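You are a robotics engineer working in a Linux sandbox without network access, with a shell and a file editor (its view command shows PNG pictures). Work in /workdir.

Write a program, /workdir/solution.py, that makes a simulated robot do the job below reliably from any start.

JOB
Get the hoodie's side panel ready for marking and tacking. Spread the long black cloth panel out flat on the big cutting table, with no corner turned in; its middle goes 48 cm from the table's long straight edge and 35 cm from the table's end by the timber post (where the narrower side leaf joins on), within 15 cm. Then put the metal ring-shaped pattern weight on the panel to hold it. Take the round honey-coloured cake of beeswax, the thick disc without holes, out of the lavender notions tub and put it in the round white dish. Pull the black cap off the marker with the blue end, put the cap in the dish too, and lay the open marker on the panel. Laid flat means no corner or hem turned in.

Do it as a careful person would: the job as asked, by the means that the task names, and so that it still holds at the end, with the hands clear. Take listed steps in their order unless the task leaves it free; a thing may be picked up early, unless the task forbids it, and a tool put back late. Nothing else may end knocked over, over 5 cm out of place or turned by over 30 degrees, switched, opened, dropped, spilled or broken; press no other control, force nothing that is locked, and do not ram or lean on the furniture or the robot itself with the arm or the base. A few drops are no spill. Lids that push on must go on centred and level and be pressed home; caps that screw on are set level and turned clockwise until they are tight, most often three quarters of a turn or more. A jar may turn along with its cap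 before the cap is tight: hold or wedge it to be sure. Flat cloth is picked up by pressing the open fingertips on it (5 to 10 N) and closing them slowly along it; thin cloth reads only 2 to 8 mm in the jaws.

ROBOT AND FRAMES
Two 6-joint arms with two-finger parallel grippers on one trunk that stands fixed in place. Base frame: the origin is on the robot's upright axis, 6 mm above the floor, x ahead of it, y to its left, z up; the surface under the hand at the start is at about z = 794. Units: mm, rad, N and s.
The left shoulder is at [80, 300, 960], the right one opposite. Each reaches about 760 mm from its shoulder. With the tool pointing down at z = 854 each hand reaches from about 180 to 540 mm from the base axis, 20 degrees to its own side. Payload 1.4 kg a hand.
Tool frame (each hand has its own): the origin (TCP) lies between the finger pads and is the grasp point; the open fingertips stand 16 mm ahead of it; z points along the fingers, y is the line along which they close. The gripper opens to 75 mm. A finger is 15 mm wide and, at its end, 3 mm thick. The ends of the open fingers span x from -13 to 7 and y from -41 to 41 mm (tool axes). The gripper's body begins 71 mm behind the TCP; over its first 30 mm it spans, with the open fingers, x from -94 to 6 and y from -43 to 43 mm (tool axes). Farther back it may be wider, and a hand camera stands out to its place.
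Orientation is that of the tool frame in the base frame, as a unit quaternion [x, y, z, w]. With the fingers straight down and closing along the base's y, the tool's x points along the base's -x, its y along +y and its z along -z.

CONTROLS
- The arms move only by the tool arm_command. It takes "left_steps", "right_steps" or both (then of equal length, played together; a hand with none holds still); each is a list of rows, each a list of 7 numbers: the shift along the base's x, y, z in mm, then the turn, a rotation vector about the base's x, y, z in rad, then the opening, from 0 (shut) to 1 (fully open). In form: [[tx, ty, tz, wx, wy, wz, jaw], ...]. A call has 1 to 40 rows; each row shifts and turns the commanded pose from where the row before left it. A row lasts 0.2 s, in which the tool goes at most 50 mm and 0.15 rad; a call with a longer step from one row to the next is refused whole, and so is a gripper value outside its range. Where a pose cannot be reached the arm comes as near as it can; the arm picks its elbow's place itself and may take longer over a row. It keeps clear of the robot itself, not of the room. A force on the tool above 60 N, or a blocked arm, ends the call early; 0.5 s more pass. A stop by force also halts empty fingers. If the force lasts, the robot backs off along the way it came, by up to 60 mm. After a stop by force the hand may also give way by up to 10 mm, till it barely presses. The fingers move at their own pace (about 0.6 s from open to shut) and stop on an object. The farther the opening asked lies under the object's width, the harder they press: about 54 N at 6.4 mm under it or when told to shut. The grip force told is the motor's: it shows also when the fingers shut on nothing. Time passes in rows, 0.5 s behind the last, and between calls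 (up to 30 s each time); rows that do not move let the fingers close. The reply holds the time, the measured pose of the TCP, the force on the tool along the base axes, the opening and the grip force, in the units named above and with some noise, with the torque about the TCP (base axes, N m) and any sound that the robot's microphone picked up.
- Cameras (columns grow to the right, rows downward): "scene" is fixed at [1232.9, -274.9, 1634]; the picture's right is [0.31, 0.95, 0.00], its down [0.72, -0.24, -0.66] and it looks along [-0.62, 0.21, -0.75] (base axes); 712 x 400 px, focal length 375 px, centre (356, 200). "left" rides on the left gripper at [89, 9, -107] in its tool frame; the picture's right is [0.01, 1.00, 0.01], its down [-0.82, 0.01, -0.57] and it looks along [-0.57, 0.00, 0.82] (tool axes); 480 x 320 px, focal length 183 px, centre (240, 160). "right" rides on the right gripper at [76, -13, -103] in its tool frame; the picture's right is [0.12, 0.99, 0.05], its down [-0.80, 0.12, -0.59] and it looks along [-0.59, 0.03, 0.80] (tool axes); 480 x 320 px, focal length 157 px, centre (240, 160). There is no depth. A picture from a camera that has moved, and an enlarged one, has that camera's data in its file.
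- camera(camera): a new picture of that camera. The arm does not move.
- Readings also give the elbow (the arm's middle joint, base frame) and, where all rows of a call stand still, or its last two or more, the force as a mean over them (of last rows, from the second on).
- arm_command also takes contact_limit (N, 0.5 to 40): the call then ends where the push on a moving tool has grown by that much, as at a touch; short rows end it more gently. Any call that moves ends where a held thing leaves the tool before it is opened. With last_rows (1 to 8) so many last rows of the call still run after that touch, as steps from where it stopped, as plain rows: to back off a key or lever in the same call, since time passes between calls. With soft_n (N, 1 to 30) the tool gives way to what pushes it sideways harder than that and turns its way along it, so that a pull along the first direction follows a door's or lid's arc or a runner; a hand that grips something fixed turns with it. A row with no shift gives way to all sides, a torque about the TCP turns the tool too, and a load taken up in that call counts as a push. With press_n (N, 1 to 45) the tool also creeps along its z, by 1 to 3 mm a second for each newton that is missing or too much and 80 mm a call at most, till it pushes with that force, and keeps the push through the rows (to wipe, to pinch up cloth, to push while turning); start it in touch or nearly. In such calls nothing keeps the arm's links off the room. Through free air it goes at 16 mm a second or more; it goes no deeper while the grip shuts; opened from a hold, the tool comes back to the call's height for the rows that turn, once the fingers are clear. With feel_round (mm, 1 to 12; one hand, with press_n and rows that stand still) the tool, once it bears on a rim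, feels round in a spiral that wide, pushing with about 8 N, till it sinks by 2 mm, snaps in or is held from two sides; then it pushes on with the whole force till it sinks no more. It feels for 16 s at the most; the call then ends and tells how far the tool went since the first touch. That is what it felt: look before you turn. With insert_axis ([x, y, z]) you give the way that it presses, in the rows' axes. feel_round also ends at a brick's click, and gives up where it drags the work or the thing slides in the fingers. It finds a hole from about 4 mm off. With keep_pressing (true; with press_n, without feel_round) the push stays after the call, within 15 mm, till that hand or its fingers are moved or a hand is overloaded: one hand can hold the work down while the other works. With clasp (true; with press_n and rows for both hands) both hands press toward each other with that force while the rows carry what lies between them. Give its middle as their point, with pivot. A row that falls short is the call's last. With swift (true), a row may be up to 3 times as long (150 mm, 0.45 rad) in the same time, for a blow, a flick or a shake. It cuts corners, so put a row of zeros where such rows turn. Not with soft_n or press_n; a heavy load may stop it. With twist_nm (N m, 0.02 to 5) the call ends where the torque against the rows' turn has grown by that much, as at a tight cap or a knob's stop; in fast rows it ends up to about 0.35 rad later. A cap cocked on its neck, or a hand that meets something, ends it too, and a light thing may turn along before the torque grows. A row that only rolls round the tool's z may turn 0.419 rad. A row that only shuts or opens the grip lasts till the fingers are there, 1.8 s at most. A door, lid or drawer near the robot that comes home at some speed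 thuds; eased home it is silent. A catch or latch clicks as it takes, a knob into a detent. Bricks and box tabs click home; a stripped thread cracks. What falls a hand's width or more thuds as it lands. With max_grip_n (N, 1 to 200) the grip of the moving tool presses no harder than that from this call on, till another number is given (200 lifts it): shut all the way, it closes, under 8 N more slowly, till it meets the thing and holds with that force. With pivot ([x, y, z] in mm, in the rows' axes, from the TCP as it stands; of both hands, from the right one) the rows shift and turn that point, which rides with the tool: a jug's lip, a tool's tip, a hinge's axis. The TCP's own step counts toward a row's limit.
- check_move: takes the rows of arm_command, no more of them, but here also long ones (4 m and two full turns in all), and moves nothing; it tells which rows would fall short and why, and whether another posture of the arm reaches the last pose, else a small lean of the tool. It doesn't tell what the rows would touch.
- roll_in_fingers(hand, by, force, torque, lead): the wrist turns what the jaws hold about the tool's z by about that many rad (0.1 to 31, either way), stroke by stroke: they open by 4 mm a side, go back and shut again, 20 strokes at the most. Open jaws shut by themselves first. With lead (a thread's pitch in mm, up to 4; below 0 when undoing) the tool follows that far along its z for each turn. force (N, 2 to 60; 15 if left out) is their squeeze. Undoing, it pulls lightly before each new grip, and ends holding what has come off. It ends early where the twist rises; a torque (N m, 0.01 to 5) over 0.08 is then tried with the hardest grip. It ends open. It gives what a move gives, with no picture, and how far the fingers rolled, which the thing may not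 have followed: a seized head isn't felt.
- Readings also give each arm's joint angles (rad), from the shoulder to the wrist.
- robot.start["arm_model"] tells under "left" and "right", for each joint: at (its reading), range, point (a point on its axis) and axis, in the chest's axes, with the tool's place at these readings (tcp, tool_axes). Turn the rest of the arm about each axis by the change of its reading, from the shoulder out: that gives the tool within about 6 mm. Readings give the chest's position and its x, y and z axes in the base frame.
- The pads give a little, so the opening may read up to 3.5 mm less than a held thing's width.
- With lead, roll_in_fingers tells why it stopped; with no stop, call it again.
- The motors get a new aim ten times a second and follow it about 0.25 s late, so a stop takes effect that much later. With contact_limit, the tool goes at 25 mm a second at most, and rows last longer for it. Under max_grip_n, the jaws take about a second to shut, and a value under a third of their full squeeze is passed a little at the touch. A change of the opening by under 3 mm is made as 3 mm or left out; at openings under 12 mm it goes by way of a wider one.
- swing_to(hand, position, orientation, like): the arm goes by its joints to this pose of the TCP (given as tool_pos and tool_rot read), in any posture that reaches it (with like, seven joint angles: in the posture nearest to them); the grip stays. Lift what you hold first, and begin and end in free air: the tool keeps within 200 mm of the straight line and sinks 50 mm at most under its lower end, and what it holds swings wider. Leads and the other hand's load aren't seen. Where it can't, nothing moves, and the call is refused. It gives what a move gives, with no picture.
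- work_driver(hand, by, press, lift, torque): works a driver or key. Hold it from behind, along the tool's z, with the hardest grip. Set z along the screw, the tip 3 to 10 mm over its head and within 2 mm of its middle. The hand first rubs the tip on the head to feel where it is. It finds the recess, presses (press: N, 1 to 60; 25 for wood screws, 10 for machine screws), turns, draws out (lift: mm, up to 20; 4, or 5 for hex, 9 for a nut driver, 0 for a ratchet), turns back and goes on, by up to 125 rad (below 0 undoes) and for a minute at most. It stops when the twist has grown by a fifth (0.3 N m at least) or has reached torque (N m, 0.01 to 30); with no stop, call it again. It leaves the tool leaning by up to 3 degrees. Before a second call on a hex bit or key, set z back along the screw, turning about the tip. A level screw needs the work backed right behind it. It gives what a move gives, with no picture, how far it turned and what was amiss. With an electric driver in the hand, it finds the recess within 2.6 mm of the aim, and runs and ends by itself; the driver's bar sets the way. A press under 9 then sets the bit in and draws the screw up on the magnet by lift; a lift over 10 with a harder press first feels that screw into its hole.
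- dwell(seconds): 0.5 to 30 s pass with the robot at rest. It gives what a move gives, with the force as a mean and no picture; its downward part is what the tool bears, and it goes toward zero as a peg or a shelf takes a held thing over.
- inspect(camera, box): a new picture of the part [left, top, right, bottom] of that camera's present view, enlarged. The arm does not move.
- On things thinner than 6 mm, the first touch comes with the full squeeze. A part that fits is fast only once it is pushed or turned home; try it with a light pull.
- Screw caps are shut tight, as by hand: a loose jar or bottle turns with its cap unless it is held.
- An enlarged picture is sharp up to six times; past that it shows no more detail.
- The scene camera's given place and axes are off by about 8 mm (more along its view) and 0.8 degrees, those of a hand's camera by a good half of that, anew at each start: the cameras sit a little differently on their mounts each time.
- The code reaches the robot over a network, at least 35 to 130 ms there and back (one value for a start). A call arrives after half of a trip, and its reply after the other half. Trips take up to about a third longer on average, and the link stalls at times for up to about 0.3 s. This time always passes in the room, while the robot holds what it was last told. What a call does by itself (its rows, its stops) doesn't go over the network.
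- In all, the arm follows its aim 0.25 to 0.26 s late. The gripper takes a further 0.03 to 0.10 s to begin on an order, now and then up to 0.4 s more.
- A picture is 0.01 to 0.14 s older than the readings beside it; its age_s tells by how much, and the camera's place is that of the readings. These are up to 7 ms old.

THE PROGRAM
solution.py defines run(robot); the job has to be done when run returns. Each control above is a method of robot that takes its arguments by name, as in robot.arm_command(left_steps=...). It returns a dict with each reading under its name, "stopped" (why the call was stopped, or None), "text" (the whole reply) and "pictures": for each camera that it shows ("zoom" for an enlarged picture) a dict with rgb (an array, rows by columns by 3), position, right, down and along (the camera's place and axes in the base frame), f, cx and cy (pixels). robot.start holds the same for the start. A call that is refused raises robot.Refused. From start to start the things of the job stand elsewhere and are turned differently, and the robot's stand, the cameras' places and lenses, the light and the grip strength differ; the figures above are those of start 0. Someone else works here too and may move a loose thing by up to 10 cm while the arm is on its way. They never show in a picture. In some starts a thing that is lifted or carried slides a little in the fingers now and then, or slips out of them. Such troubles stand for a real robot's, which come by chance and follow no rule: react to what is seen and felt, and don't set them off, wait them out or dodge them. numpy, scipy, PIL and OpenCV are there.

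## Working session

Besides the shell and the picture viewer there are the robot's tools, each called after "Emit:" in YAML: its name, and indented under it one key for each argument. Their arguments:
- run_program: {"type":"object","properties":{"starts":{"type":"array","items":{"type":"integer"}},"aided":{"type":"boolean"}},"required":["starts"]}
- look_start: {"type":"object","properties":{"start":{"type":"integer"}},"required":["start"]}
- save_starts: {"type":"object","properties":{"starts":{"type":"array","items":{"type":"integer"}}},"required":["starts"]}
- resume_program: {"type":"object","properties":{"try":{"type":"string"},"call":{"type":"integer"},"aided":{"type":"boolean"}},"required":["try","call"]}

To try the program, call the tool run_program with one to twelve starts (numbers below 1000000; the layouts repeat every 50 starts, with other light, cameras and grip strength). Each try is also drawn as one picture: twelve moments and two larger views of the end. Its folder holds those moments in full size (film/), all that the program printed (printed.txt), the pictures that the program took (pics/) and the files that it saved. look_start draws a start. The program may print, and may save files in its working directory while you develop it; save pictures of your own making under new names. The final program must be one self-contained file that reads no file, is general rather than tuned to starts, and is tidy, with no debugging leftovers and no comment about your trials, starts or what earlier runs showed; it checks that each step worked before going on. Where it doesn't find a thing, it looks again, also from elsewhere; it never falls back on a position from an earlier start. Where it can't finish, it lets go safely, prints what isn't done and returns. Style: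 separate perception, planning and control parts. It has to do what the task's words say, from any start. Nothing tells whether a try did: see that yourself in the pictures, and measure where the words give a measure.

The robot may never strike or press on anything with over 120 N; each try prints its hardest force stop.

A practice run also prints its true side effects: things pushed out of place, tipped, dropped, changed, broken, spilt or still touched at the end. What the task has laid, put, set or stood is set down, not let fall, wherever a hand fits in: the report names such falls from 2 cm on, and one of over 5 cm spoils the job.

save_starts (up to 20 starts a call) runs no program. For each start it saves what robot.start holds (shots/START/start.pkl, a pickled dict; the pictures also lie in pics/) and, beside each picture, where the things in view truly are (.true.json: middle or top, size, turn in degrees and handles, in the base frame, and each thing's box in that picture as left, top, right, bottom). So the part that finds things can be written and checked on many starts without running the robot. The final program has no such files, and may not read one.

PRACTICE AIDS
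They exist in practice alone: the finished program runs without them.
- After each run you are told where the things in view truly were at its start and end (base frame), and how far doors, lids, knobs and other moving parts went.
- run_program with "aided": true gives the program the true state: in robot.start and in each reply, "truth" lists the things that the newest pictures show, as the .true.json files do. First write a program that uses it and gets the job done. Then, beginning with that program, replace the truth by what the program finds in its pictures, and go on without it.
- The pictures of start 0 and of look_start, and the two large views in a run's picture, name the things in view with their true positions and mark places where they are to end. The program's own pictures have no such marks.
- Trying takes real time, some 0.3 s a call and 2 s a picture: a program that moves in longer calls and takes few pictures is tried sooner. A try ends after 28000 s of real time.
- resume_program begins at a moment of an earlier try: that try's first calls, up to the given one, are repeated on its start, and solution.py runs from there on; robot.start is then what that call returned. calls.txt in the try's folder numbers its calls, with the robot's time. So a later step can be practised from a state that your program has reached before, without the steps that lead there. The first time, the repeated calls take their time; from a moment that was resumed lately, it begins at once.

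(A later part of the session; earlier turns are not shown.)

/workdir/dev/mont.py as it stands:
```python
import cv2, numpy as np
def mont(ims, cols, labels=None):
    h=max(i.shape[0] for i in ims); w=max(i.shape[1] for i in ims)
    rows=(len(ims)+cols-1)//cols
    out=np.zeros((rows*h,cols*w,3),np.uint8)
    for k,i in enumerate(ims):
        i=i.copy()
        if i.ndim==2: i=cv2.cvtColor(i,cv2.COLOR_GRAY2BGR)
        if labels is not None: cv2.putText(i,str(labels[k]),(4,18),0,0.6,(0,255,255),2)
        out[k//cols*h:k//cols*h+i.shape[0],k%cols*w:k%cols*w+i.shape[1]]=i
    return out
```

View /workdir/view/h0.png

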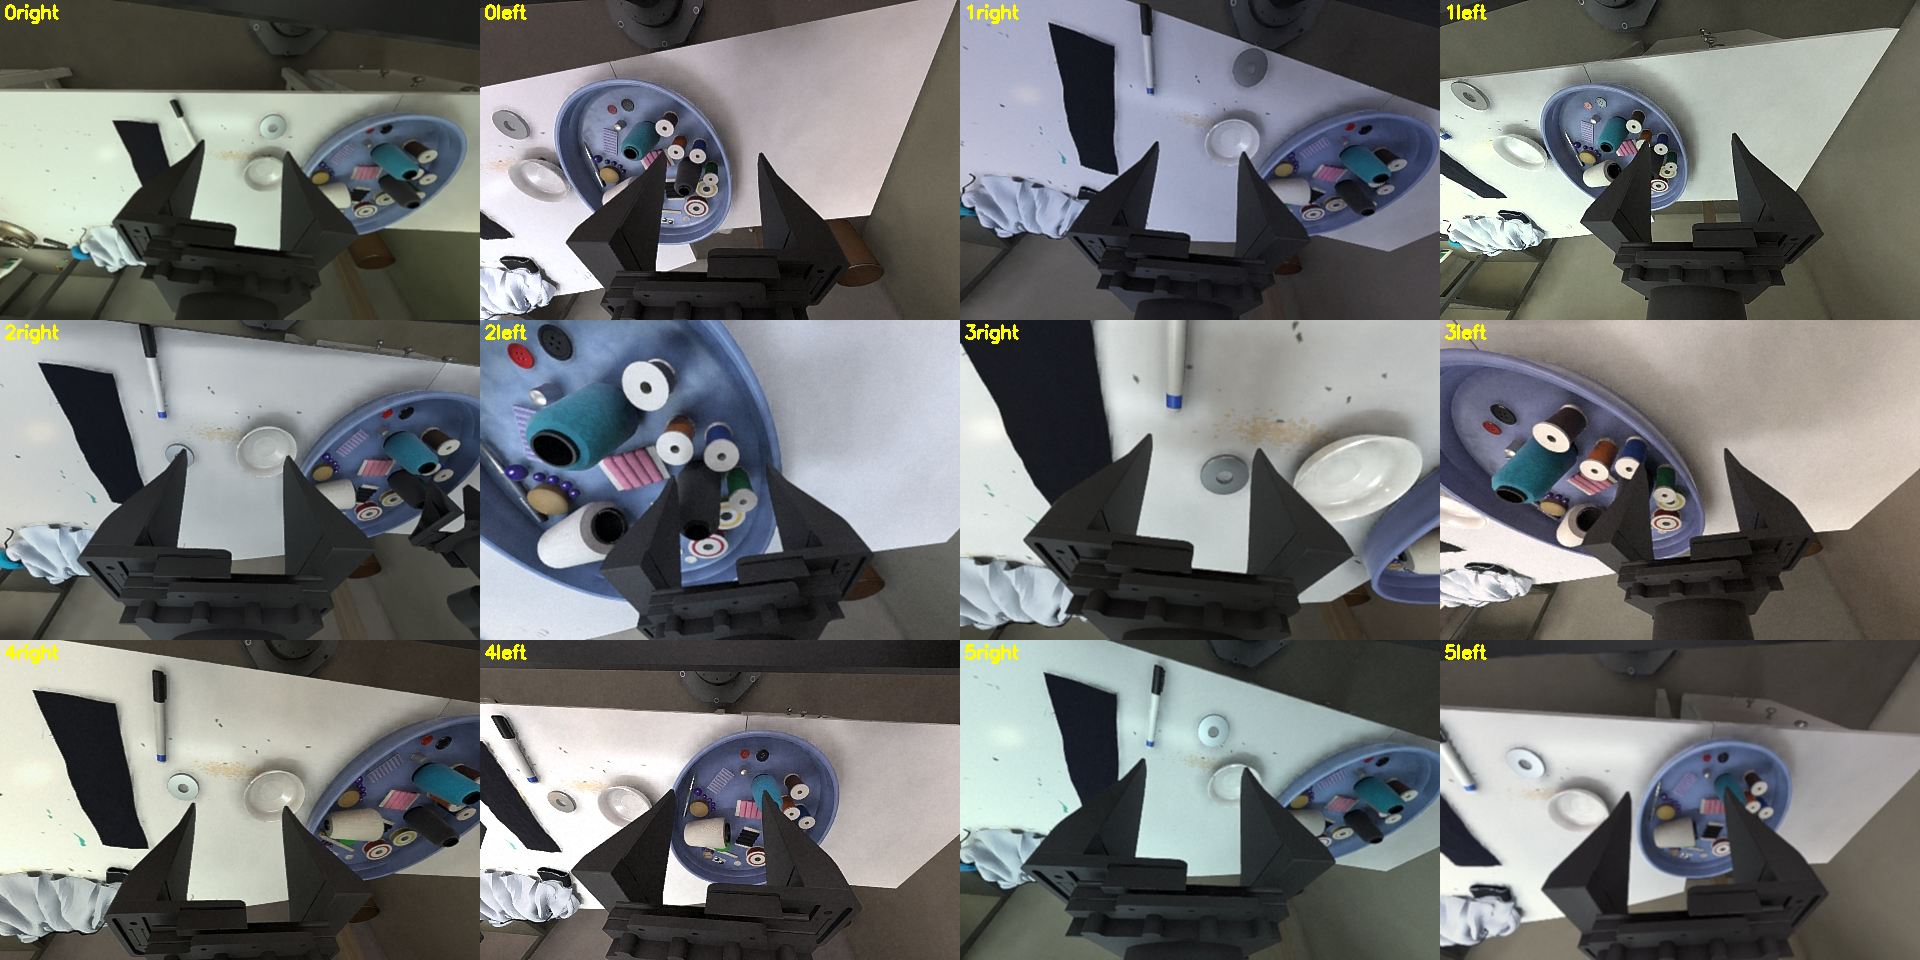

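View /workdir/runs/003_start1/pics/000_scene.png

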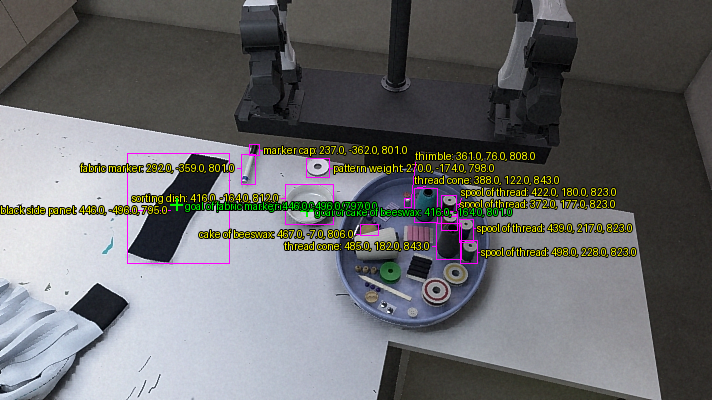

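```bash
cd /workdir/dev; cat > util.py <<'E'
import json,pickle,numpy as np,cv2
from mont import mont
np.set_printoptions(precision=2,suppress=True,linewidth=200)
def load(s):
    return pickle.load(open(f'/workdir/shots/{s}/start.pkl','rb'))
def truth(s):
    T={}
    for c in ('left','right','scene'):
        for t in json.load(open(f'/workdir/shots/{s}/pics/000_{c}.true.json'))['things']: T[t['name']]=t
    return T
def proj(p,X):
    d=np.asarray(X,float)-p['position']
    z=d@p['along']
    return np.stack([p['cx']+p['f']*(d@p['right'])/z,p['cy']+p['f']*(d@p['down'])/z],-1)
def ortho(p,z,o,ex,ey,xs,ys):
    X,Y=np.meshgrid(xs,ys,indexing='ij')
    P=np.zeros(X.shape+(3,));P[...,:2]=np.asarray(o)[:2]+X[...,None]*ex+Y[...,None]*ey;P[...,2]=z
    uv=(proj(p,P)-0.5).astype(np.float32)
    return cv2.remap(np.ascontiguousarray(p['rgb'][...,::-1]),uv[...,0],uv[...,1],cv2.INTER_CUBIC)
E
python3 -c "
from util import *
ims=[]
for s in range(40):
    T=truth(s); t=T['left end of the cutting table']; a=np.radians(t['yaw']+90)
    ex=np.array([np.cos(a),np.sin(a)]);ey=np.array([-ex[1],ex[0]]);o=np.array(t['top'])
    f=lambda q:np.round([(np.array(q)-o)[:2]@ex,(np.array(q)-o)[:2]@ey,(np.array(q)-o)[2]])
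    P=T['black side panel'];c=np.array(P['own_corners'])
    d=c[3]-c[0]
    print(s,'P',f(P['centre']),round(np.degrees(np.arctan2(d[1],d[0])-a)),np.round([np.linalg.norm(d),np.linalg.norm(c[1]-c[0])]),'W',f(T['pattern weight']['centre']),T['pattern weight']['size'],'B',f(T['cake of beeswax']['centre']),T['cake of beeswax']['size'],'D',f(T['sorting dish']['top']),T['sorting dish']['size'],'M',f(T['fabric marker']['centre']),T['fabric marker']['size'])
    im=ortho(load(s)['pictures']['scene'],o[2],o,ex,ey,np.arange(-600,600,2.),np.arange(-700,700,2.))
    cv2.circle(im,(350,300),75,(0,255,0),1);cv2.circle(im,(350,300),2,(0,255,0),1)
    cv2.line(im,(0,300-240),(700,300-240),(0,0,255),1);cv2.line(im,(350+175,0),(350+175,600),(0,0,255),1)
    ims.append(im)
cv2.imwrite('../view/o.png',mont([ims[i] for i in (2,3,4,20,25,31)],3))
"
```

```text
0 P [-245. -242.    1.] -1 [337. 112.] W [-408.   92.    4.] [62.0, 62.0, 8.0] B [-265.  239.   12.] [44.0, 44.0, 16.0] D [-281.   86.    7.] [59.0, 59.0] M [-396. -110.    7.] [15.0, 15.0, 127.0]Traceback (most recent call last):
  File "<string>", line 10, in <module>
    print(s,'P',f(P['centre']),round(np.degrees(np.arctan2(d[1],d[0])-a)),np.round([np.linalg.norm(d),np.linalg.norm(c[1]-c[0])]),'W',f(T['pattern weight']['centre']),T['pattern weight']['size'],'B',f(T['cake of beeswax']['centre']),T['cake of beeswax']['size'],'D',f(T['sorting dish']['top']),T['sorting dish']['size'],'M',f(T['fabric marker']['centre']),T['fabric marker']['size'])
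                                                                                                                                                                                                                                                                            ~~~~~~~~~~~~~~~~~^^^^^^^
KeyError: 'top'
```

View /workdir/view/o.png

```text
The path /workdir/view/o.png does not exist. Please provide a valid path.
```

```bash
cd /workdir/dev; python3 -c "
from util import *
ims=[]
print(truth(1))
for s in range(40):
    T=truth(s); t=T['left end of the cutting table']; a=np.radians(t['yaw']+90)
    ex=np.array([np.cos(a),np.sin(a)]);ey=np.array([-ex[1],ex[0]]);o=np.array(t['top'])
    f=lambda q:np.round([(np.array(q)-o)[:2]@ex,(np.array(q)-o)[:2]@ey,(np.array(q)-o)[2]]).astype(int)
    P=T['black side panel'];c=np.array(P['own_corners'])
    d=c[3]-c[0];D=T['sorting dish']
    print(s,'P',f(P['centre']),round(np.degrees(np.arctan2(d[1],d[0])-a)),np.round([np.linalg.norm(d),np.linalg.norm(c[1]-c[0])]),'W',f(T['pattern weight']['centre']),T['pattern weight']['size'][1:],'B',f(T['cake of beeswax']['centre']),T['cake of beeswax']['size'][1:],'D',f(D.get('top',D.get('centre'))),D['size'][1:],'M',f(T['fabric marker']['centre']),T['fabric marker']['size'][1:])
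    im=ortho(load(s)['pictures']['scene'],o[2],o,ex,ey,np.arange(-600,600,2.),np.arange(-700,700,2.))
    cv2.circle(im,(350,300),75,(0,255,0),1);cv2.circle(im,(350,300),2,(0,255,0),1)
    cv2.line(im,(0,300-240),(700,300-240),(0,0,255),1);cv2.line(im,(350+175,0),(350+175,600),(0,0,255),1)
    ims.append(im)
cv2.imwrite('../view/o.png',mont([ims[i] for i in (2,3,4,20,25,31)],3))
"
```

```text
{'black side panel': {'name': 'black side panel', 'centre': [446.0, -496.0, 795.0], 'corners': [[619.0, -454.0, 795.0], [284.0, -420.0, 795.0], [271.0, -531.0, 795.0], [606.0, -565.0, 795.0]], 'top_z': 796.0, 'own_corners': [[284.0, -420.0, 795.0], [271.0, -531.0, 795.0], [606.0, -565.0, 795.0], [619.0, -454.0, 795.0]], 'lies_open': 1.0, 'box': [127, 153, 229, 263]}, 'left end of the cutting table': {'name': 'left end of the cutting table', 'top': [710.0, -275.0, 794.0], 'size': [340.0, 300.0], 'yaw': -94.0}, 'pattern weight': {'name': 'pattern weight', 'centre': [270.0, -174.0, 798.0], 'size': [62.0, 62.0, 8.0], 'yaw': -91.0, 'tilt': 0, 'foot_top_z': [794.0, 802.0], 'box': [306, 158, 329, 177]}, 'cake of beeswax': {'name': 'cake of beeswax', 'centre': [467.0, -7.0, 806.0], 'size': [44.0, 44.0, 16.0], 'yaw': -75.0, 'tilt': 0, 'foot_top_z': [798.0, 814.0], 'box': [360, 224, 378, 235]}, 'sorting dish': {'name': 'sorting dish', 'centre': [416.0, -164.0, 812.0], 'size': [120.0, 117.0, 37.0], 'yaw': -101.0, 'tilt': 0, 'foot_top_z': [794.0, 830.0], 'box': [285, 184, 333, 224]}, 'fabric marker': {'name': 'fabric marker', 'centre': [292.0, -359.0, 801.0], 'size': [15.0, 15.0, 127.0], 'yaw': -86.0, 'tilt': 90, 'foot_top_z': [792.0, 811.0], 'box': [241, 154, 255, 184]}, 'spool of thread': {'name': 'spool of thread', 'centre': [498.0, 228.0, 823.0], 'size': [31.0, 31.0, 50.0], 'yaw': -96.0, 'tilt':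 0, 'foot_top_z': [798.0, 848.0], 'box': [460, 240, 477, 263]}, 'thread cone': {'name': 'thread cone', 'centre': [485.0, 182.0, 843.0], 'size': [54.0, 54.0, 90.0], 'yaw': -96.0, 'tilt': 0, 'foot_top_z': [798.0, 888.0], 'box': [436, 223, 461, 259]}, 'marker cap': {'name': 'marker cap', 'centre': [237.0, -362.0, 801.0], 'size': [19.0, 16.0, 38.0], 'yaw': -86.0, 'tilt': 90, 'foot_top_z': [791.0, 812.0], 'box': [249, 144, 259, 155]}, 'spare button': {'name': 'spare button', 'centre': [329.0, 106.0, 799.0], 'size': [24.0, 24.0, 3.0], 'yaw': -96.0, 'tilt': 0, 'foot_top_z': [798.0, 801.0]}, 'thimble': {'name': 'thimble', 'centre': [361.0, 76.0, 808.0], 'size': [18.0, 17.0, 21.0], 'yaw': -96.0, 'tilt': 0, 'foot_top_z': [798.0, 819.0], 'box': [404, 198, 411, 207]}}
0 P [-245 -242    1] -1 [337. 112.] W [-408   92    4] [62.0, 8.0] B [-265  239   12] [44.0, 16.0] D [-281   86    7] [59.0] M [-396 -110    7] [15.0, 127.0]
1 P [-248 -239    1] -2 [337. 112.] W [-446   70    4] [62.0, 8.0] B [-261  250   12] [44.0, 16.0] D [-301   90   18] [117.0, 37.0] M [-411 -113    7] [15.0, 127.0]
2 P [-245 -242    1] -1 [337. 112.] W [-258  -92    4] [62.0, 8.0] B [-254  233   12] [44.0, 16.0] D [-303   90    7] [59.0] M [-408 -112    8] [15.0, 127.0]
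3 P [-248 -238    1] -2 [336. 112.] W [-255  -44    4] [62.0, 8.0] B [-232  254   12] [44.0, 16.0] D [-284   87   18] [117.0, 37.0] M [-395 -111    7] [15.0, 127.0]
4 P [-246 -240    2] -2 [337. 112.] W [-274  -85    4] [62.0, 8.0] B [-286  258   12] [44.0, 16.0] D [-284   95   18] [117.0, 37.0] M [-389 -114    8] [15.0, 127.0]
5 P [-246 -241    1] -1 [337. 112.] W [-394   -1    3] [62.0, 8.0] B [-281  262   11] [44.0, 16.0] D [-294   78   18] [117.0, 37.0] M [-396 -115    7] [15.0, 127.0]
6 P [-245 -242    1] -1 [338. 112.] W [-415    5    3] [62.0, 8.0] B [-301  277   11] [44.0, 16.0] D [-291   80   18] [117.0, 37.0] M [-396 -116    7] [15.0, 127.0]
7 P [-247 -240    2] -2 [337. 112.] W [-254  -55    4] [62.0, 8.0] B [-291  264   12] [44.0, 16.0] D [-287   80   18] [117.0, 37.0] M [-390 -113    8] [15.0, 127.0]
8 P [-246 -240    1] -1 [337. 111.] W [-309  -63    3] [62.0, 8.0] B [-256  234   11] [44.0, 16.0] D [-303   84   18] [117.0, 37.0] M [-411 -124    7] [15.0, 127.0]
9 P [-246 -241    1] -2 [337. 112.] W [-288  -91    4] [62.0, 8.0] B [-244  240   12] [44.0, 16.0] D [-284   83   18] [117.0, 37.0] M [-410 -102    7] [15.0, 127.0]
10 P [-245 -242    1] -1 [337. 111.] W [-249  -22    4] [62.0, 8.0] B [-261  259   12] [44.0, 16.0] D [-292  102   18] [117.0, 37.0] M [-403 -122    7] [15.0, 127.0]
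11 P [-246 -240    2] -1 [338. 111.] W [-422   60    4] [62.0, 8.0] B [-253  244   12] [44.0, 16.0] D [-279   96   18] [117.0, 37.0] M [-399 -121    8] [15.0, 127.0]
12 P [-246 -242    1] -1 [338. 111.] W [-286  -36    4] [62.0, 8.0] B [-283  254   12] [44.0, 16.0] D [-289  103    7] [59.0] M [-396 -104    8] [15.0, 127.0]
13 P [-244 -242    2] -1 [337. 112.] W [-416   36    4] [62.0, 8.0] B [-269  250   12] [44.0, 16.0] D [-297   92   19] [117.0, 37.0] M [-392 -111    8] [15.0, 127.0]
14 P [-247 -240    2] -2 [337. 111.] W [-383  -17    4] [62.0, 8.0] B [-290  270   12] [44.0, 16.0] D [-301   96    7] [59.0] M [-392 -111    8] [15.0, 127.0]
15 P [-245 -243    1] -1 [337. 112.] W [-352  -35    4] [62.0, 8.0] B [-235  257   12] [44.0, 16.0] D [-303   96   18] [117.0, 37.0] M [-401 -105    7] [15.0, 127.0]
16 P [-247 -241    2] -2 [338. 112.] W [-412   91    4] [62.0, 8.0] B [-244  231   12] [44.0, 16.0] D [-300   92   18] [117.0, 37.0] M [-407 -122    8] [15.0, 127.0]
17 P [-248 -239    2] -2 [337. 112.] W [-270 -108    4] [62.0, 8.0] B [-240  244   12] [44.0, 16.0] D [-299   83   18] [117.0, 37.0] M [-409 -115    8] [15.0, 127.0]
18 P [-245 -242    2] -1 [337. 112.] W [-250  -37    4] [62.0, 8.0] B [-287  260   12] [44.0, 16.0] D [-289  101    7] [59.0] M [-390 -119    8] [15.0, 127.0]
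19 P [-247 -239    1] -2 [337. 111.] W [-429   26    3] [62.0, 8.0] B [-268  251   11] [44.0, 16.0] D [-300   92   18] [117.0, 37.0] M [-411 -110    7] [15.0, 127.0]
20 P [-248 -238    2] -2 [337. 112.] W [-282  -79    4] [62.0, 8.0] B [-262  246   12] [44.0, 16.0] D [-283  102    7] [59.0] M [-411 -114    8] [15.0, 127.0]
21 P [-246 -239    2] -2 [337. 112.] W [-405   40    4] [62.0, 8.0] B [-263  249   12] [44.0, 16.0] D [-298   97    7] [59.0] M [-392 -113    8] [15.0, 127.0]
22 P [-246 -241    2] -1 [337. 112.] W [-407  -38    4] [62.0, 8.0] B [-282  267   12] [44.0, 16.0] D [-281   87    7] [59.0] M [-412 -112    8] [15.0, 127.0]
23 P [-244 -243    1] -1 [337. 112.] W [-293  -64    4] [62.0, 8.0] B [-229  233   12] [44.0, 16.0] D [-278   86   18] [117.0, 37.0] M [-410 -123    7] [15.0, 127.0]
24 P [-248 -239    2] -2 [337. 112.] W [-287  -74    4] [62.0, 8.0] B [-259  233   12] [44.0, 16.0] D [-276   95    7] [59.0] M [-395 -102    8] [15.0, 127.0]
25 P [-244 -243    2] -1 [337. 112.] W [-433  -51    4] [62.0, 8.0] B [-246  253   12] [44.0, 16.0] D [-276   85    7] [59.0] M [-409 -113    8] [15.0, 127.0]
26 P [-246 -241    1] -1 [337. 112.] W [-272 -101    3] [62.0, 8.0] B [-258  230   11] [44.0, 16.0] D [-297   77    6] [59.0] M [-390 -116    7] [15.0, 127.0]
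27 P [-246 -241    1] -1 [338. 112.] W [-392  -39    3] [62.0, 8.0] B [-262  243   11] [44.0, 16.0] D [-290   81   18] [117.0, 37.0] M [-390 -110    7] [15.0, 127.0]
28 P [-247 -241    1] -1 [338. 112.] W [-262  -21    4] [62.0, 8.0] B [-261  256   12] [44.0, 16.0] D [-291   98   18] [117.0, 37.0] M [-404 -117    7] [15.0, 127.0]
29 P [-245 -242    1] -1 [337. 112.] W [-399  -45    4] [62.0, 8.0] B [-242  262   12] [44.0, 16.0] D [-291  100    7] [59.0] M [-404 -106    7] [15.0, 127.0]
30 P [-248 -239    2] -2 [337. 112.] W [-438  -24    4] [62.0, 8.0] B [-268  232   12] [44.0, 16.0] D [-278   87   18] [117.0, 37.0] M [-409 -115    8] [15.0, 127.0]
31 P [-247 -239    1] -2 [338. 112.] W [-403  106    3] [62.0, 8.0] B [-237  255   11] [44.0, 16.0] D [-296  101    6] [59.0] M [-395 -119    7] [15.0, 127.0]
32 P [-246 -241    2] -1 [337. 112.] W [-363  -37    4] [62.0, 8.0] B [-286  259   12] [44.0, 16.0] D [-283   90    7] [59.0] M [-396 -111    8] [15.0, 127.0]
33 P [-244 -242    1] -1 [337. 112.] W [-406   48    4] [62.0, 8.0] B [-252  250   12] [44.0, 16.0] D [-299   91   18] [117.0, 37.0] M [-398 -110    7] [15.0, 127.0]
34 P [-246 -240    2] -1 [337. 112.] W [-254  -45    4] [62.0, 8.0] B [-248  263   12] [44.0, 16.0] D [-282   99   18] [117.0, 37.0] M [-395 -108    8] [15.0, 127.0]
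35 P [-245 -243    2] -1 [337. 111.] W [-343  -38    4] [62.0, 8.0] B [-276  248   12] [44.0, 16.0] D [-278   87    7] [59.0] M [-391 -106    8] [15.0, 127.0]
36 P [-248 -239    2] -2 [337. 112.] W [-414   59    4] [62.0, 8.0] B [-289  263   12] [44.0, 16.0] D [-294  105   18] [117.0, 37.0] M [-410 -105    8] [15.0, 127.0]
37 P [-246 -242    1] -1 [337. 112.] W [-253  -37    3] [62.0, 8.0] B [-292  260   11] [44.0, 16.0] D [-284  102    6] [59.0] M [-396 -123    7] [15.0, 127.0]
38 P [-248 -238    2] -2 [338. 111.] W [-416   43    4] [62.0, 8.0] B [-260  252   12] [44.0, 16.0] D [-294  105    7] [59.0] M [-410 -100    8] [15.0, 127.0]
39 P [-247 -240    2] -1 [338. 112.] W [-307  -27    4] [62.0, 8.0] B [-258  248   12] [44.0, 16.0] D [-296  105   19] [117.0, 37.0] M [-407 -116    8] [15.0, 127.0]
```

View /workdir/view/o.png

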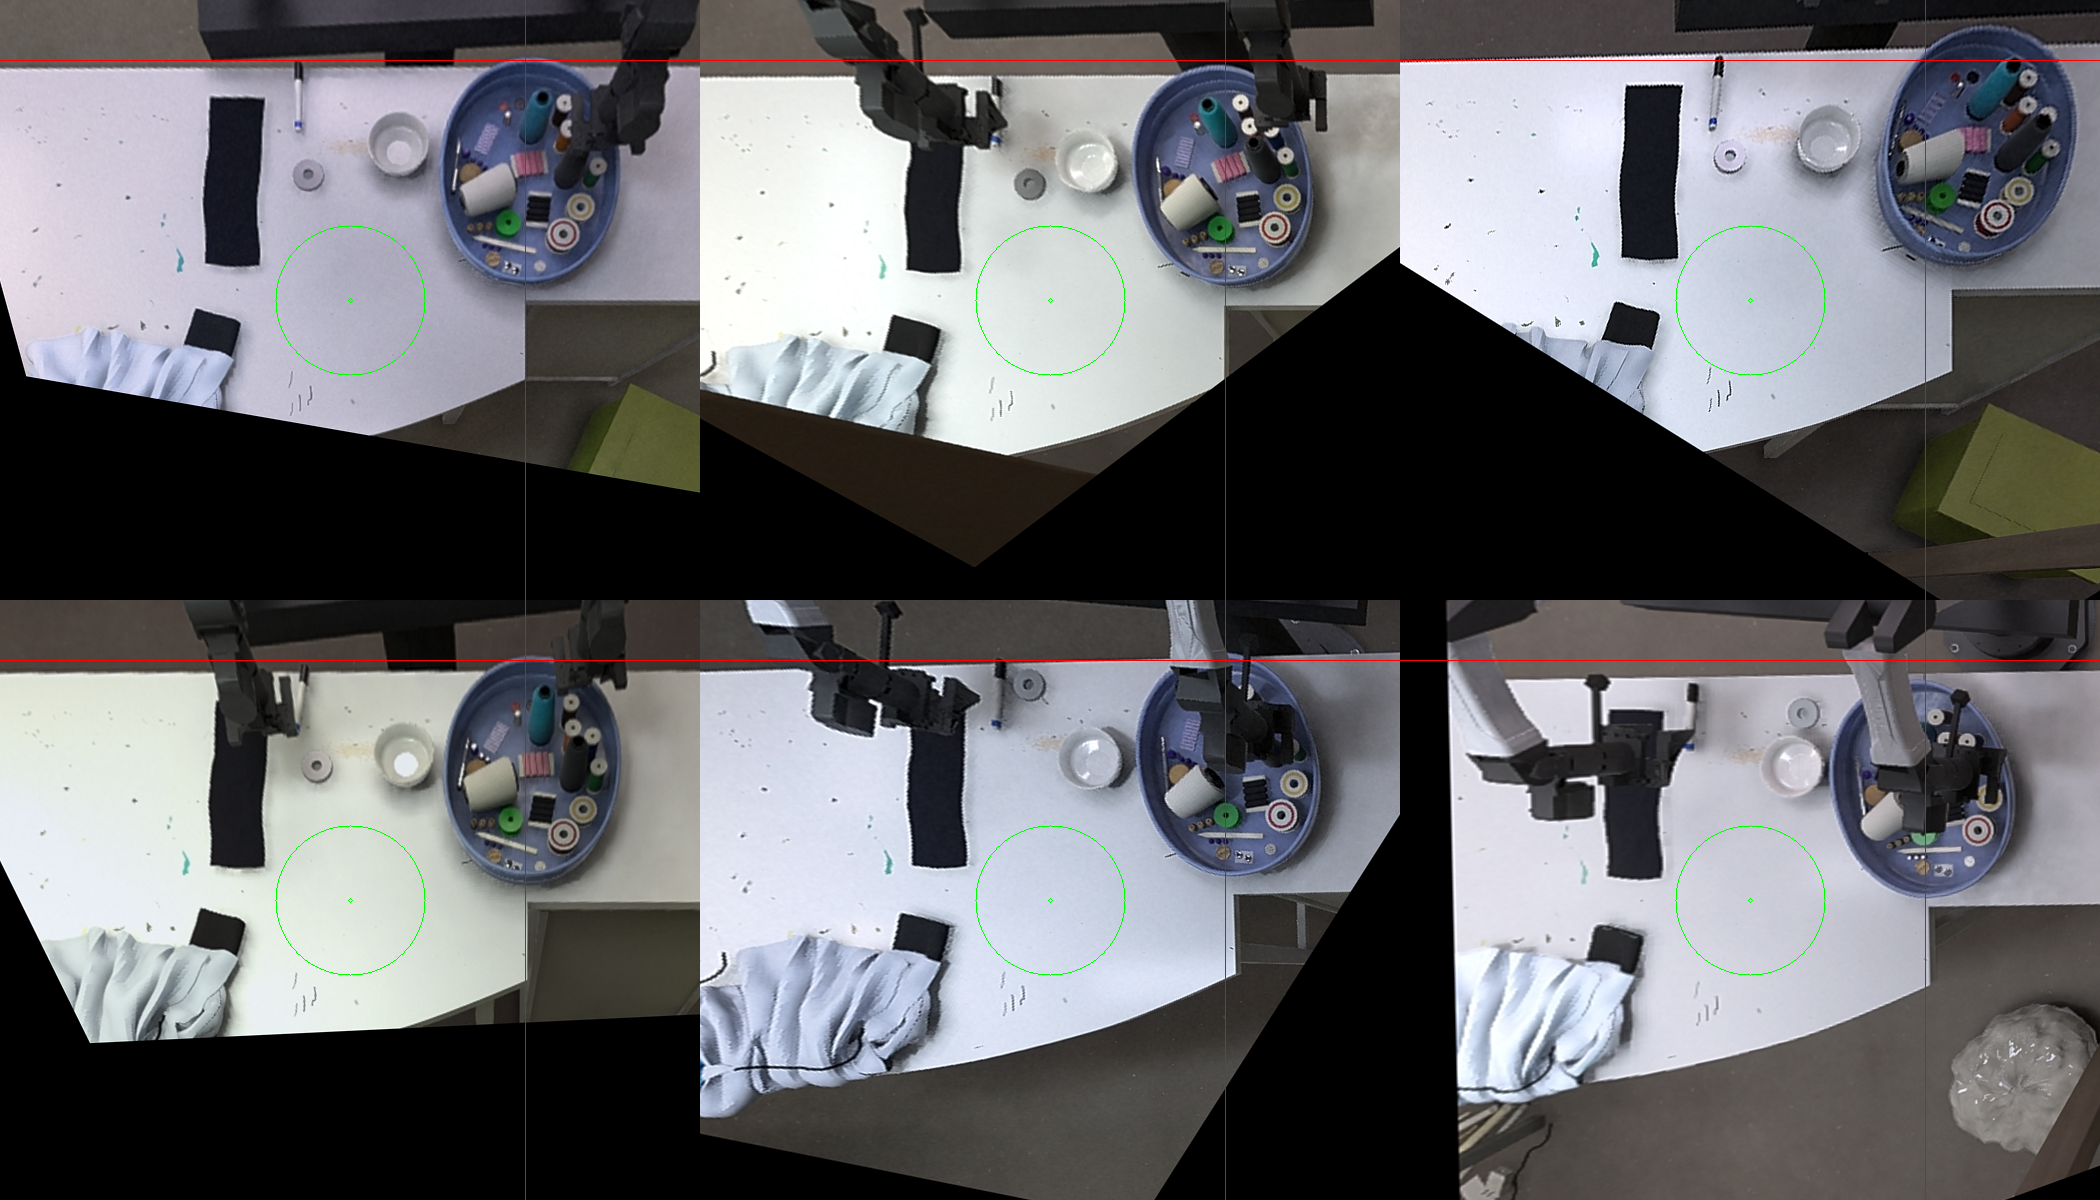

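```bash
cd /workdir; cat > dev/explib.py <<'E'
import numpy as np, pickle, time
from scipy.spatial.transform import Rotation as Rot
np.set_printoptions(precision=2,suppress=True,linewidth=200)
DOWN=np.diag([-1.,1,-1])
def rz(a): return Rot.from_rotvec([0,0,a]).as_matrix()
def ry(a): return Rot.from_rotvec([0,a,0]).as_matrix()
def rx(a): return Rot.from_rotvec([a,0,0]).as_matrix()
def att(yaw,tilt=0,roll=0):
    return rz(np.radians(yaw))@rx(np.radians(roll))@ry(-np.radians(tilt))@DOWN
LOG=[]
class B:
    def __init__(s,robot):
        s.r=robot; s.last=robot.start
        s.cp={h:np.array(s.last[h+'_tool_pos'],float) for h in ('left','right')}
        s.cr={h:Rot.from_quat(s.last[h+'_tool_rot']).as_matrix() for h in ('left','right')}
        s.jaw={h:s.last[h+'_opening']/75 for h in ('left','right')}
        LOG.append(('start',robot.start))
    def pos(s,h): return np.array(s.last[h+'_tool_pos'])
    def rot(s,h): return Rot.from_quat(s.last[h+'_tool_rot']).as_matrix()
    def show(s,h,tag=''):
        L=s.last
        print(f"{tag} t={L['t']:.1f} {h[0]} cmd",s.cp[h],'err',s.pos(h)-s.cp[h],np.degrees(Rot.from_matrix(s.rot(h)@s.cr[h].T).as_rotvec()),'F',L[h+'_wrist_force'],'T',L[h+'_torque'],'o',L[h+'_opening'],L[h+'_grasp_force'],L['stopped'] or '')
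    def go(s,h,p=None,R=None,jaw=None,step=40,rest=0,tag='',n=1,**kw):
        p=s.cp[h] if p is None else np.array(p,float); R=s.cr[h] if R is None else R
        j0=s.jaw[h]
        if jaw is not None: s.jaw[h]=jaw
        d=p-s.cp[h]; w=Rot.from_matrix(R@s.cr[h].T).as_rotvec()
        n=int(max(n,np.ceil(np.linalg.norm(d)/step),np.ceil(np.linalg.norm(w)/0.13)))
        rows=[[*(d/n),*(w/n),min(1,max(0,j0+(s.jaw[h]-j0)*(i+1)/n))] for i in range(n)]+[[0]*6+[min(1,s.jaw[h])]]*rest
        rows=[[float(x) for x in r] for r in rows]
        for i in range(0,len(rows),40):
            s.last=s.r.arm_command(**{h+'_steps':rows[i:i+40]},**kw)
            if s.last['stopped']: break
        s.cp[h]=p;s.cr[h]=R
        LOG.append((tag,dict(s.last,cmd=(h,p,R))))
        s.show(h,tag)
        return s.last
    def cam(s,c,tag=''):
        r=s.r.camera(camera=c); LOG.append((tag or 'cam',r)); return r
    def zoom(s,c,box,tag=''):
        r=s.r.inspect(camera=c,box=[int(b) for b in box]); LOG.append((tag or 'zoom',r)); return r
    def zoom_at(s,X,half,tag=''):
        p=LOG[0][1]['pictures']['scene']; d=np.array(X)-p['position'];z=d@p['along']
        u=p['cx']+p['f']*(d@p['right'])/z;v=p['cy']+p['f']*(d@p['down'])/z;k=p['f']*half/z
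        return s.zoom('scene',[max(0,u-k*1.4),max(0,v-k),min(712,u+k*1.4),min(400,v+k)],tag)
def save():
    pickle.dump(LOG,open('log.pkl','wb'))
def things(r):
    t=r['truth']; t=t['things'] if isinstance(t,dict) else t
    return {x['name']:x for x in t}
def run(robot):
    try: main(B(robot))
    finally: save()
E
cat > dev/e1.py <<'E'
def main(b):
    print(type(b.last.get('truth')), b.last.keys())
    r=b.go('right',rest=2); print(r['text']); print(r.keys(), r['pictures'].keys())
    for i in range(2): b.go('right',rest=2)
    r=b.cam('right'); print(r['text']); print(r.keys())
    r=b.zoom_at([480,130,810],220); print(r['text'],{k:(v.shape if k=='rgb' else v) for k,v in r['pictures']['zoom'].items()})
    b.zoom_at([400,-200,800],180)
    b.go('left',[300,330,1020],att(0,0),rest=2)
    for p,y,t,ro in [([330,-250,980],0,0,0),([380,-250,920],0,0,0),([380,-150,920],0,0,0),([380,-350,920],0,0,0),([380,-250,920],0,0,0),([380,-250,920],45,0,0),([380,-250,920],90,0,0),([380,-250,920],-45,0,0),([380,-250,920],-90,0,0),([380,-250,920],0,-15,0),([480,-250,920],0,15,0),([580,-250,900],0,30,0),([380,-250,920],0,0,20),([380,-250,920],0,0,-20),([300,-200,860],20,0,0),([400,-250,860],0,0,0)]:
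        b.go('right',p,att(y,t,ro),rest=2); b.cam('right')
        if ro==0 and t==0 and p[1]==-250 and p[2]==920: b.zoom_at(np.array(p)+[0,0,70],130,'hand')
    b.go('right',[280,-350,1000],att(0,0),rest=2)
    for p,y,t,ro in [([330,100,980],-30,0,0),([330,-50,960],-50,0,0),([330,-50,960],-10,0,0),([330,-50,960],-100,0,0),([330,-100,900],-55,10,0),([420,0,930],-40,10,0),([440,60,930],-30,0,0),([420,100,960],-30,-10,0)]:
        b.go('left',p,att(y,t,ro),rest=2); b.cam('left')
    for j in (0.75,0.5,0.25,0):
        b.go('left',jaw=j,rest=2); b.cam('left')
E
cat dev/explib.py dev/e1.py > solution.py
```

```text
(no output)
```

Emit:
run_program:
  starts: [15]
  aided: true

```text
start 15: the program ran to its end; ended at 65 s after 70 calls; force stops 0; side effects: pattern weight lies mostly off the cloth; marker blue lies mostly off the cloth; picture: runs/004_start15/film.png
truly, at the start (base frame, mm): black side panel middle [504.0, -451.0, 797.0], its own corners [[333.0, -397.0, 797.0], [336.0, -509.0, 797.0], [673.0, -498.0, 797.0], [670.0, -386.0, 797.0]], 100% lying open; left end of the cutting table top [736.0, -196.0, 796.0], turned -87.0 degrees; pattern weight middle [386.0, -249.0, 800.0], turned 72.0 degrees; cake of beeswax middle [488.0, 48.0, 808.0], turned -81.0 degrees; sorting dish top [428.0, -116.0, 803.0], turned -88.0 degrees; fabric marker middle [341.0, -322.0, 803.0], turned -95.0 degrees; spool of thread middle [376.0, 244.0, 825.0], turned -74.0 degrees; thread cone middle [432.0, 229.0, 845.0], turned -74.0 degrees; spool of thread middle [375.0, 203.0, 825.0], turned -74.0 degrees; spool of thread middle [330.0, 181.0, 825.0], turned -74.0 degrees; spool of thread middle [427.0, 277.0, 825.0], turned -74.0 degrees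; thread cone middle [366.0, 137.0, 845.0], turned -74.0 degrees; sorting dish middle [428.0, -116.0, 814.0], turned -88.0 degrees; marker cap middle [287.0, -316.0, 803.0], turned -95.0 degrees; reel of ribbon middle [487.0, 274.0, 807.0], turned -74.0 degrees; card of bias binding middle [430.0, 153.0, 805.0], turned -66.0 degrees
truly, at the end (base frame, mm): black side panel middle [504.0, -451.0, 797.0], its own corners [[333.0, -397.0, 797.0], [336.0, -509.0, 797.0], [673.0, -498.0, 797.0], [670.0, -386.0, 797.0]], 100% lying open; left end of the cutting table top [736.0, -196.0, 796.0], turned -87.0 degrees; pattern weight middle [386.0, -249.0, 800.0], turned 72.0 degrees; cake of beeswax middle [488.0, 48.0, 808.0], turned -81.0 degrees; sorting dish top [428.0, -116.0, 803.0], turned -88.0 degrees; fabric marker middle [341.0, -322.0, 803.0], turned -95.0 degrees; thread cone middle [366.0, 137.0, 845.0], turned -74.0 degrees; card of bias binding middle [430.0, 153.0, 805.0], turned -66.0 degrees; thread cone middle [526.0, 90.0, 832.0], turned 63.0 degrees; notions tub middle [470.0, 155.0, 822.0], turned -74.0 degrees; purple bead middle [464.0, 71.0, 805.0], turned -74.0 degrees; purple bead middle [475.0, 77.0, 805.0], turned -74.0 degrees; thread cone middle [432.0, 229.0, 845.0], turned -74.0 degrees; purple bead middle [457.0, 58.0, 805.0], turned -74.0 degrees; thimble middle [358.0, 85.0, 810.0], turned -74.0 degrees; ribbed plastic tag middle [405.0, 57.0, 802.0], turned -99.0 degrees
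1 0.8] [ 0.25 -1.11 -0.73] F [-4.6, -1.9, -1.1] T [0.07, -0.1, -0.02] o 75.0 0.1 
 t=31.6 r cmd [ 480. -250.  920.] err [ 1.1  0.1 -4.7] [ 0.14  1.22 -0.21] F [4.6, 1.0, 1.3] T [0.01, 0.06, 0.0] o 75.0 0.1 
 t=33.2 r cmd [ 580. -250.  900.] err [-1.2 -0.5  1.3] [ 0.25  0.09 -0.05] F [-1.7, 0.0, 0.8] T [0.03, 0.07, -0.03] o 75.0 0.1 
 t=35.4 r cmd [ 380. -250.  920.] err [ 1.5 -0.2 -2.3] [-0.55  0.74 -0.22] F [4.4, 0.1, 0.9] T [-0.05, -0.01, -0.03] o 75.0 0.0 
 t=37.6 r cmd [ 380. -250.  920.] err [-0.8 -0.8  0.8] [ 0.3  -0.25 -0.07] F [-4.2, -2.0, -1.6] T [0.06, 0.0, -0.01] o 75.0 0.1 
 t=39.5 r cmd [ 300. -200.  860.] err [-1.  -2.4 -0.3] [-0.44  0.5  -0.66] F [6.4, 2.4, 0.2] T [-0.09, -0.01, 0.01] o 75.0 0.1 
 t=41.1 r cmd [ 400. -250.  860.] err [-2.  -0.5  3.4] [ 0.   -0.57  0.57] F [-4.9, 0.2, 0.0] T [-0.02, -0.06, 0.04] o 75.0 0.1 
 t=43.3 r cmd [ 280. -350. 1000.] err [ 0.2  0.4 -4.4] [-0.34  1.03 -0.11] F [0.8, 0.5, -2.0] T [-0.04, -0.02, -0.02] o 75.0 0.0 
 t=45.5 l cmd [330. 100. 980.] err [0.2 2.4 1.5] [-0.3   0.2  -0.02] F [-4.7, 4.3, -3.3] T [-0.06, -0.02, -0.01] o 75.0 0.0 
 t=46.7 l cmd [330. -50. 960.] err [-0.6 53.4  8.5] [-0.71 -0.17  7.29] F [-5.1, 6.3, -3.5] T [-0.05, -0.01, 0.03] o 75.0 0.0 
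 t=48.9 l cmd [330. -50. 960.] err [-1.8 52.4  1.9] [0.52 0.65 6.33] F [4.2, -4.1, 2.0] T [0.01, 0.05, -0.05] o 75.0 0.0 
 t=52.5 l cmd [330. -50. 960.] err [ 0.  54.6  2. ] [0.44 0.37 7.73] F [3.7, -2.3, 1.4] T [0.01, 0.02, 0.02] o 75.0 0.0 
 t=55.0 l cmd [ 330. -100.  900.] err [-0.8 53.6  8.2] [-1.17  1.05  6.47] F [0.7, -1.3, 0.9] T [0.01, 0.06, -0.05] o 75.0 0.1 
 t=56.8 l cmd [420.   0. 930.] err [ 0.4 54.6  3.2] [-0.9   1.01  7.12] F [-3.1, 1.6, -1.9] T [0.01, -0.05, 0.02] o 75.0 0.1 
 t=58.2 l cmd [440.  60. 930.] err [ 0.5 53.3  9. ] [-0.4  -0.61  6.93] F [-6.1, 1.8, -3.1] T [-0.01, -0.03, -0.03] o 75.0 0.0 
 t=59.0 l cmd [420. 100. 960.] err [ 16.5  19.2 -19.4] [-4.26 -8.18  6.93] F [-2.6, 0.7, -1.5] T [0.05, -0.01, 0.05] o 75.0 0.1 
 t=60.5 l cmd [420. 100. 960.] err [ 16.7  19.7 -19.4] [-4.04 -8.24  6.91] F [-2.9, 0.8, -0.7] T [-0.01, -0.04, 0.01] o 56.0 0.1 
 t=61.9 l cmd [420. 100. 960.] err [ 16.6  19.7 -18.3] [-3.9  -8.16  6.9 ] F [-1.5, 0.2, 0.5] T [0.01, 0.01, 0.01] o 38.0 0.0 
 t=63.3 l cmd [420. 100. 960.] err [ 16.7  19.6 -19.2] [-3.93 -8.27  6.9 ] F [2.6, -2.1, 0.4] T [0.05, 0.02, 0.01] o 19.0 0.1 
 t=64.8 l cmd [420. 100. 960.] err [ 15.9  20.  -20.6] [-3.84 -7.93  6.91] F [-0.9, -0.1, 0.2] T [-0.02, -0.03, 0.02] o 0.0 41.6
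```

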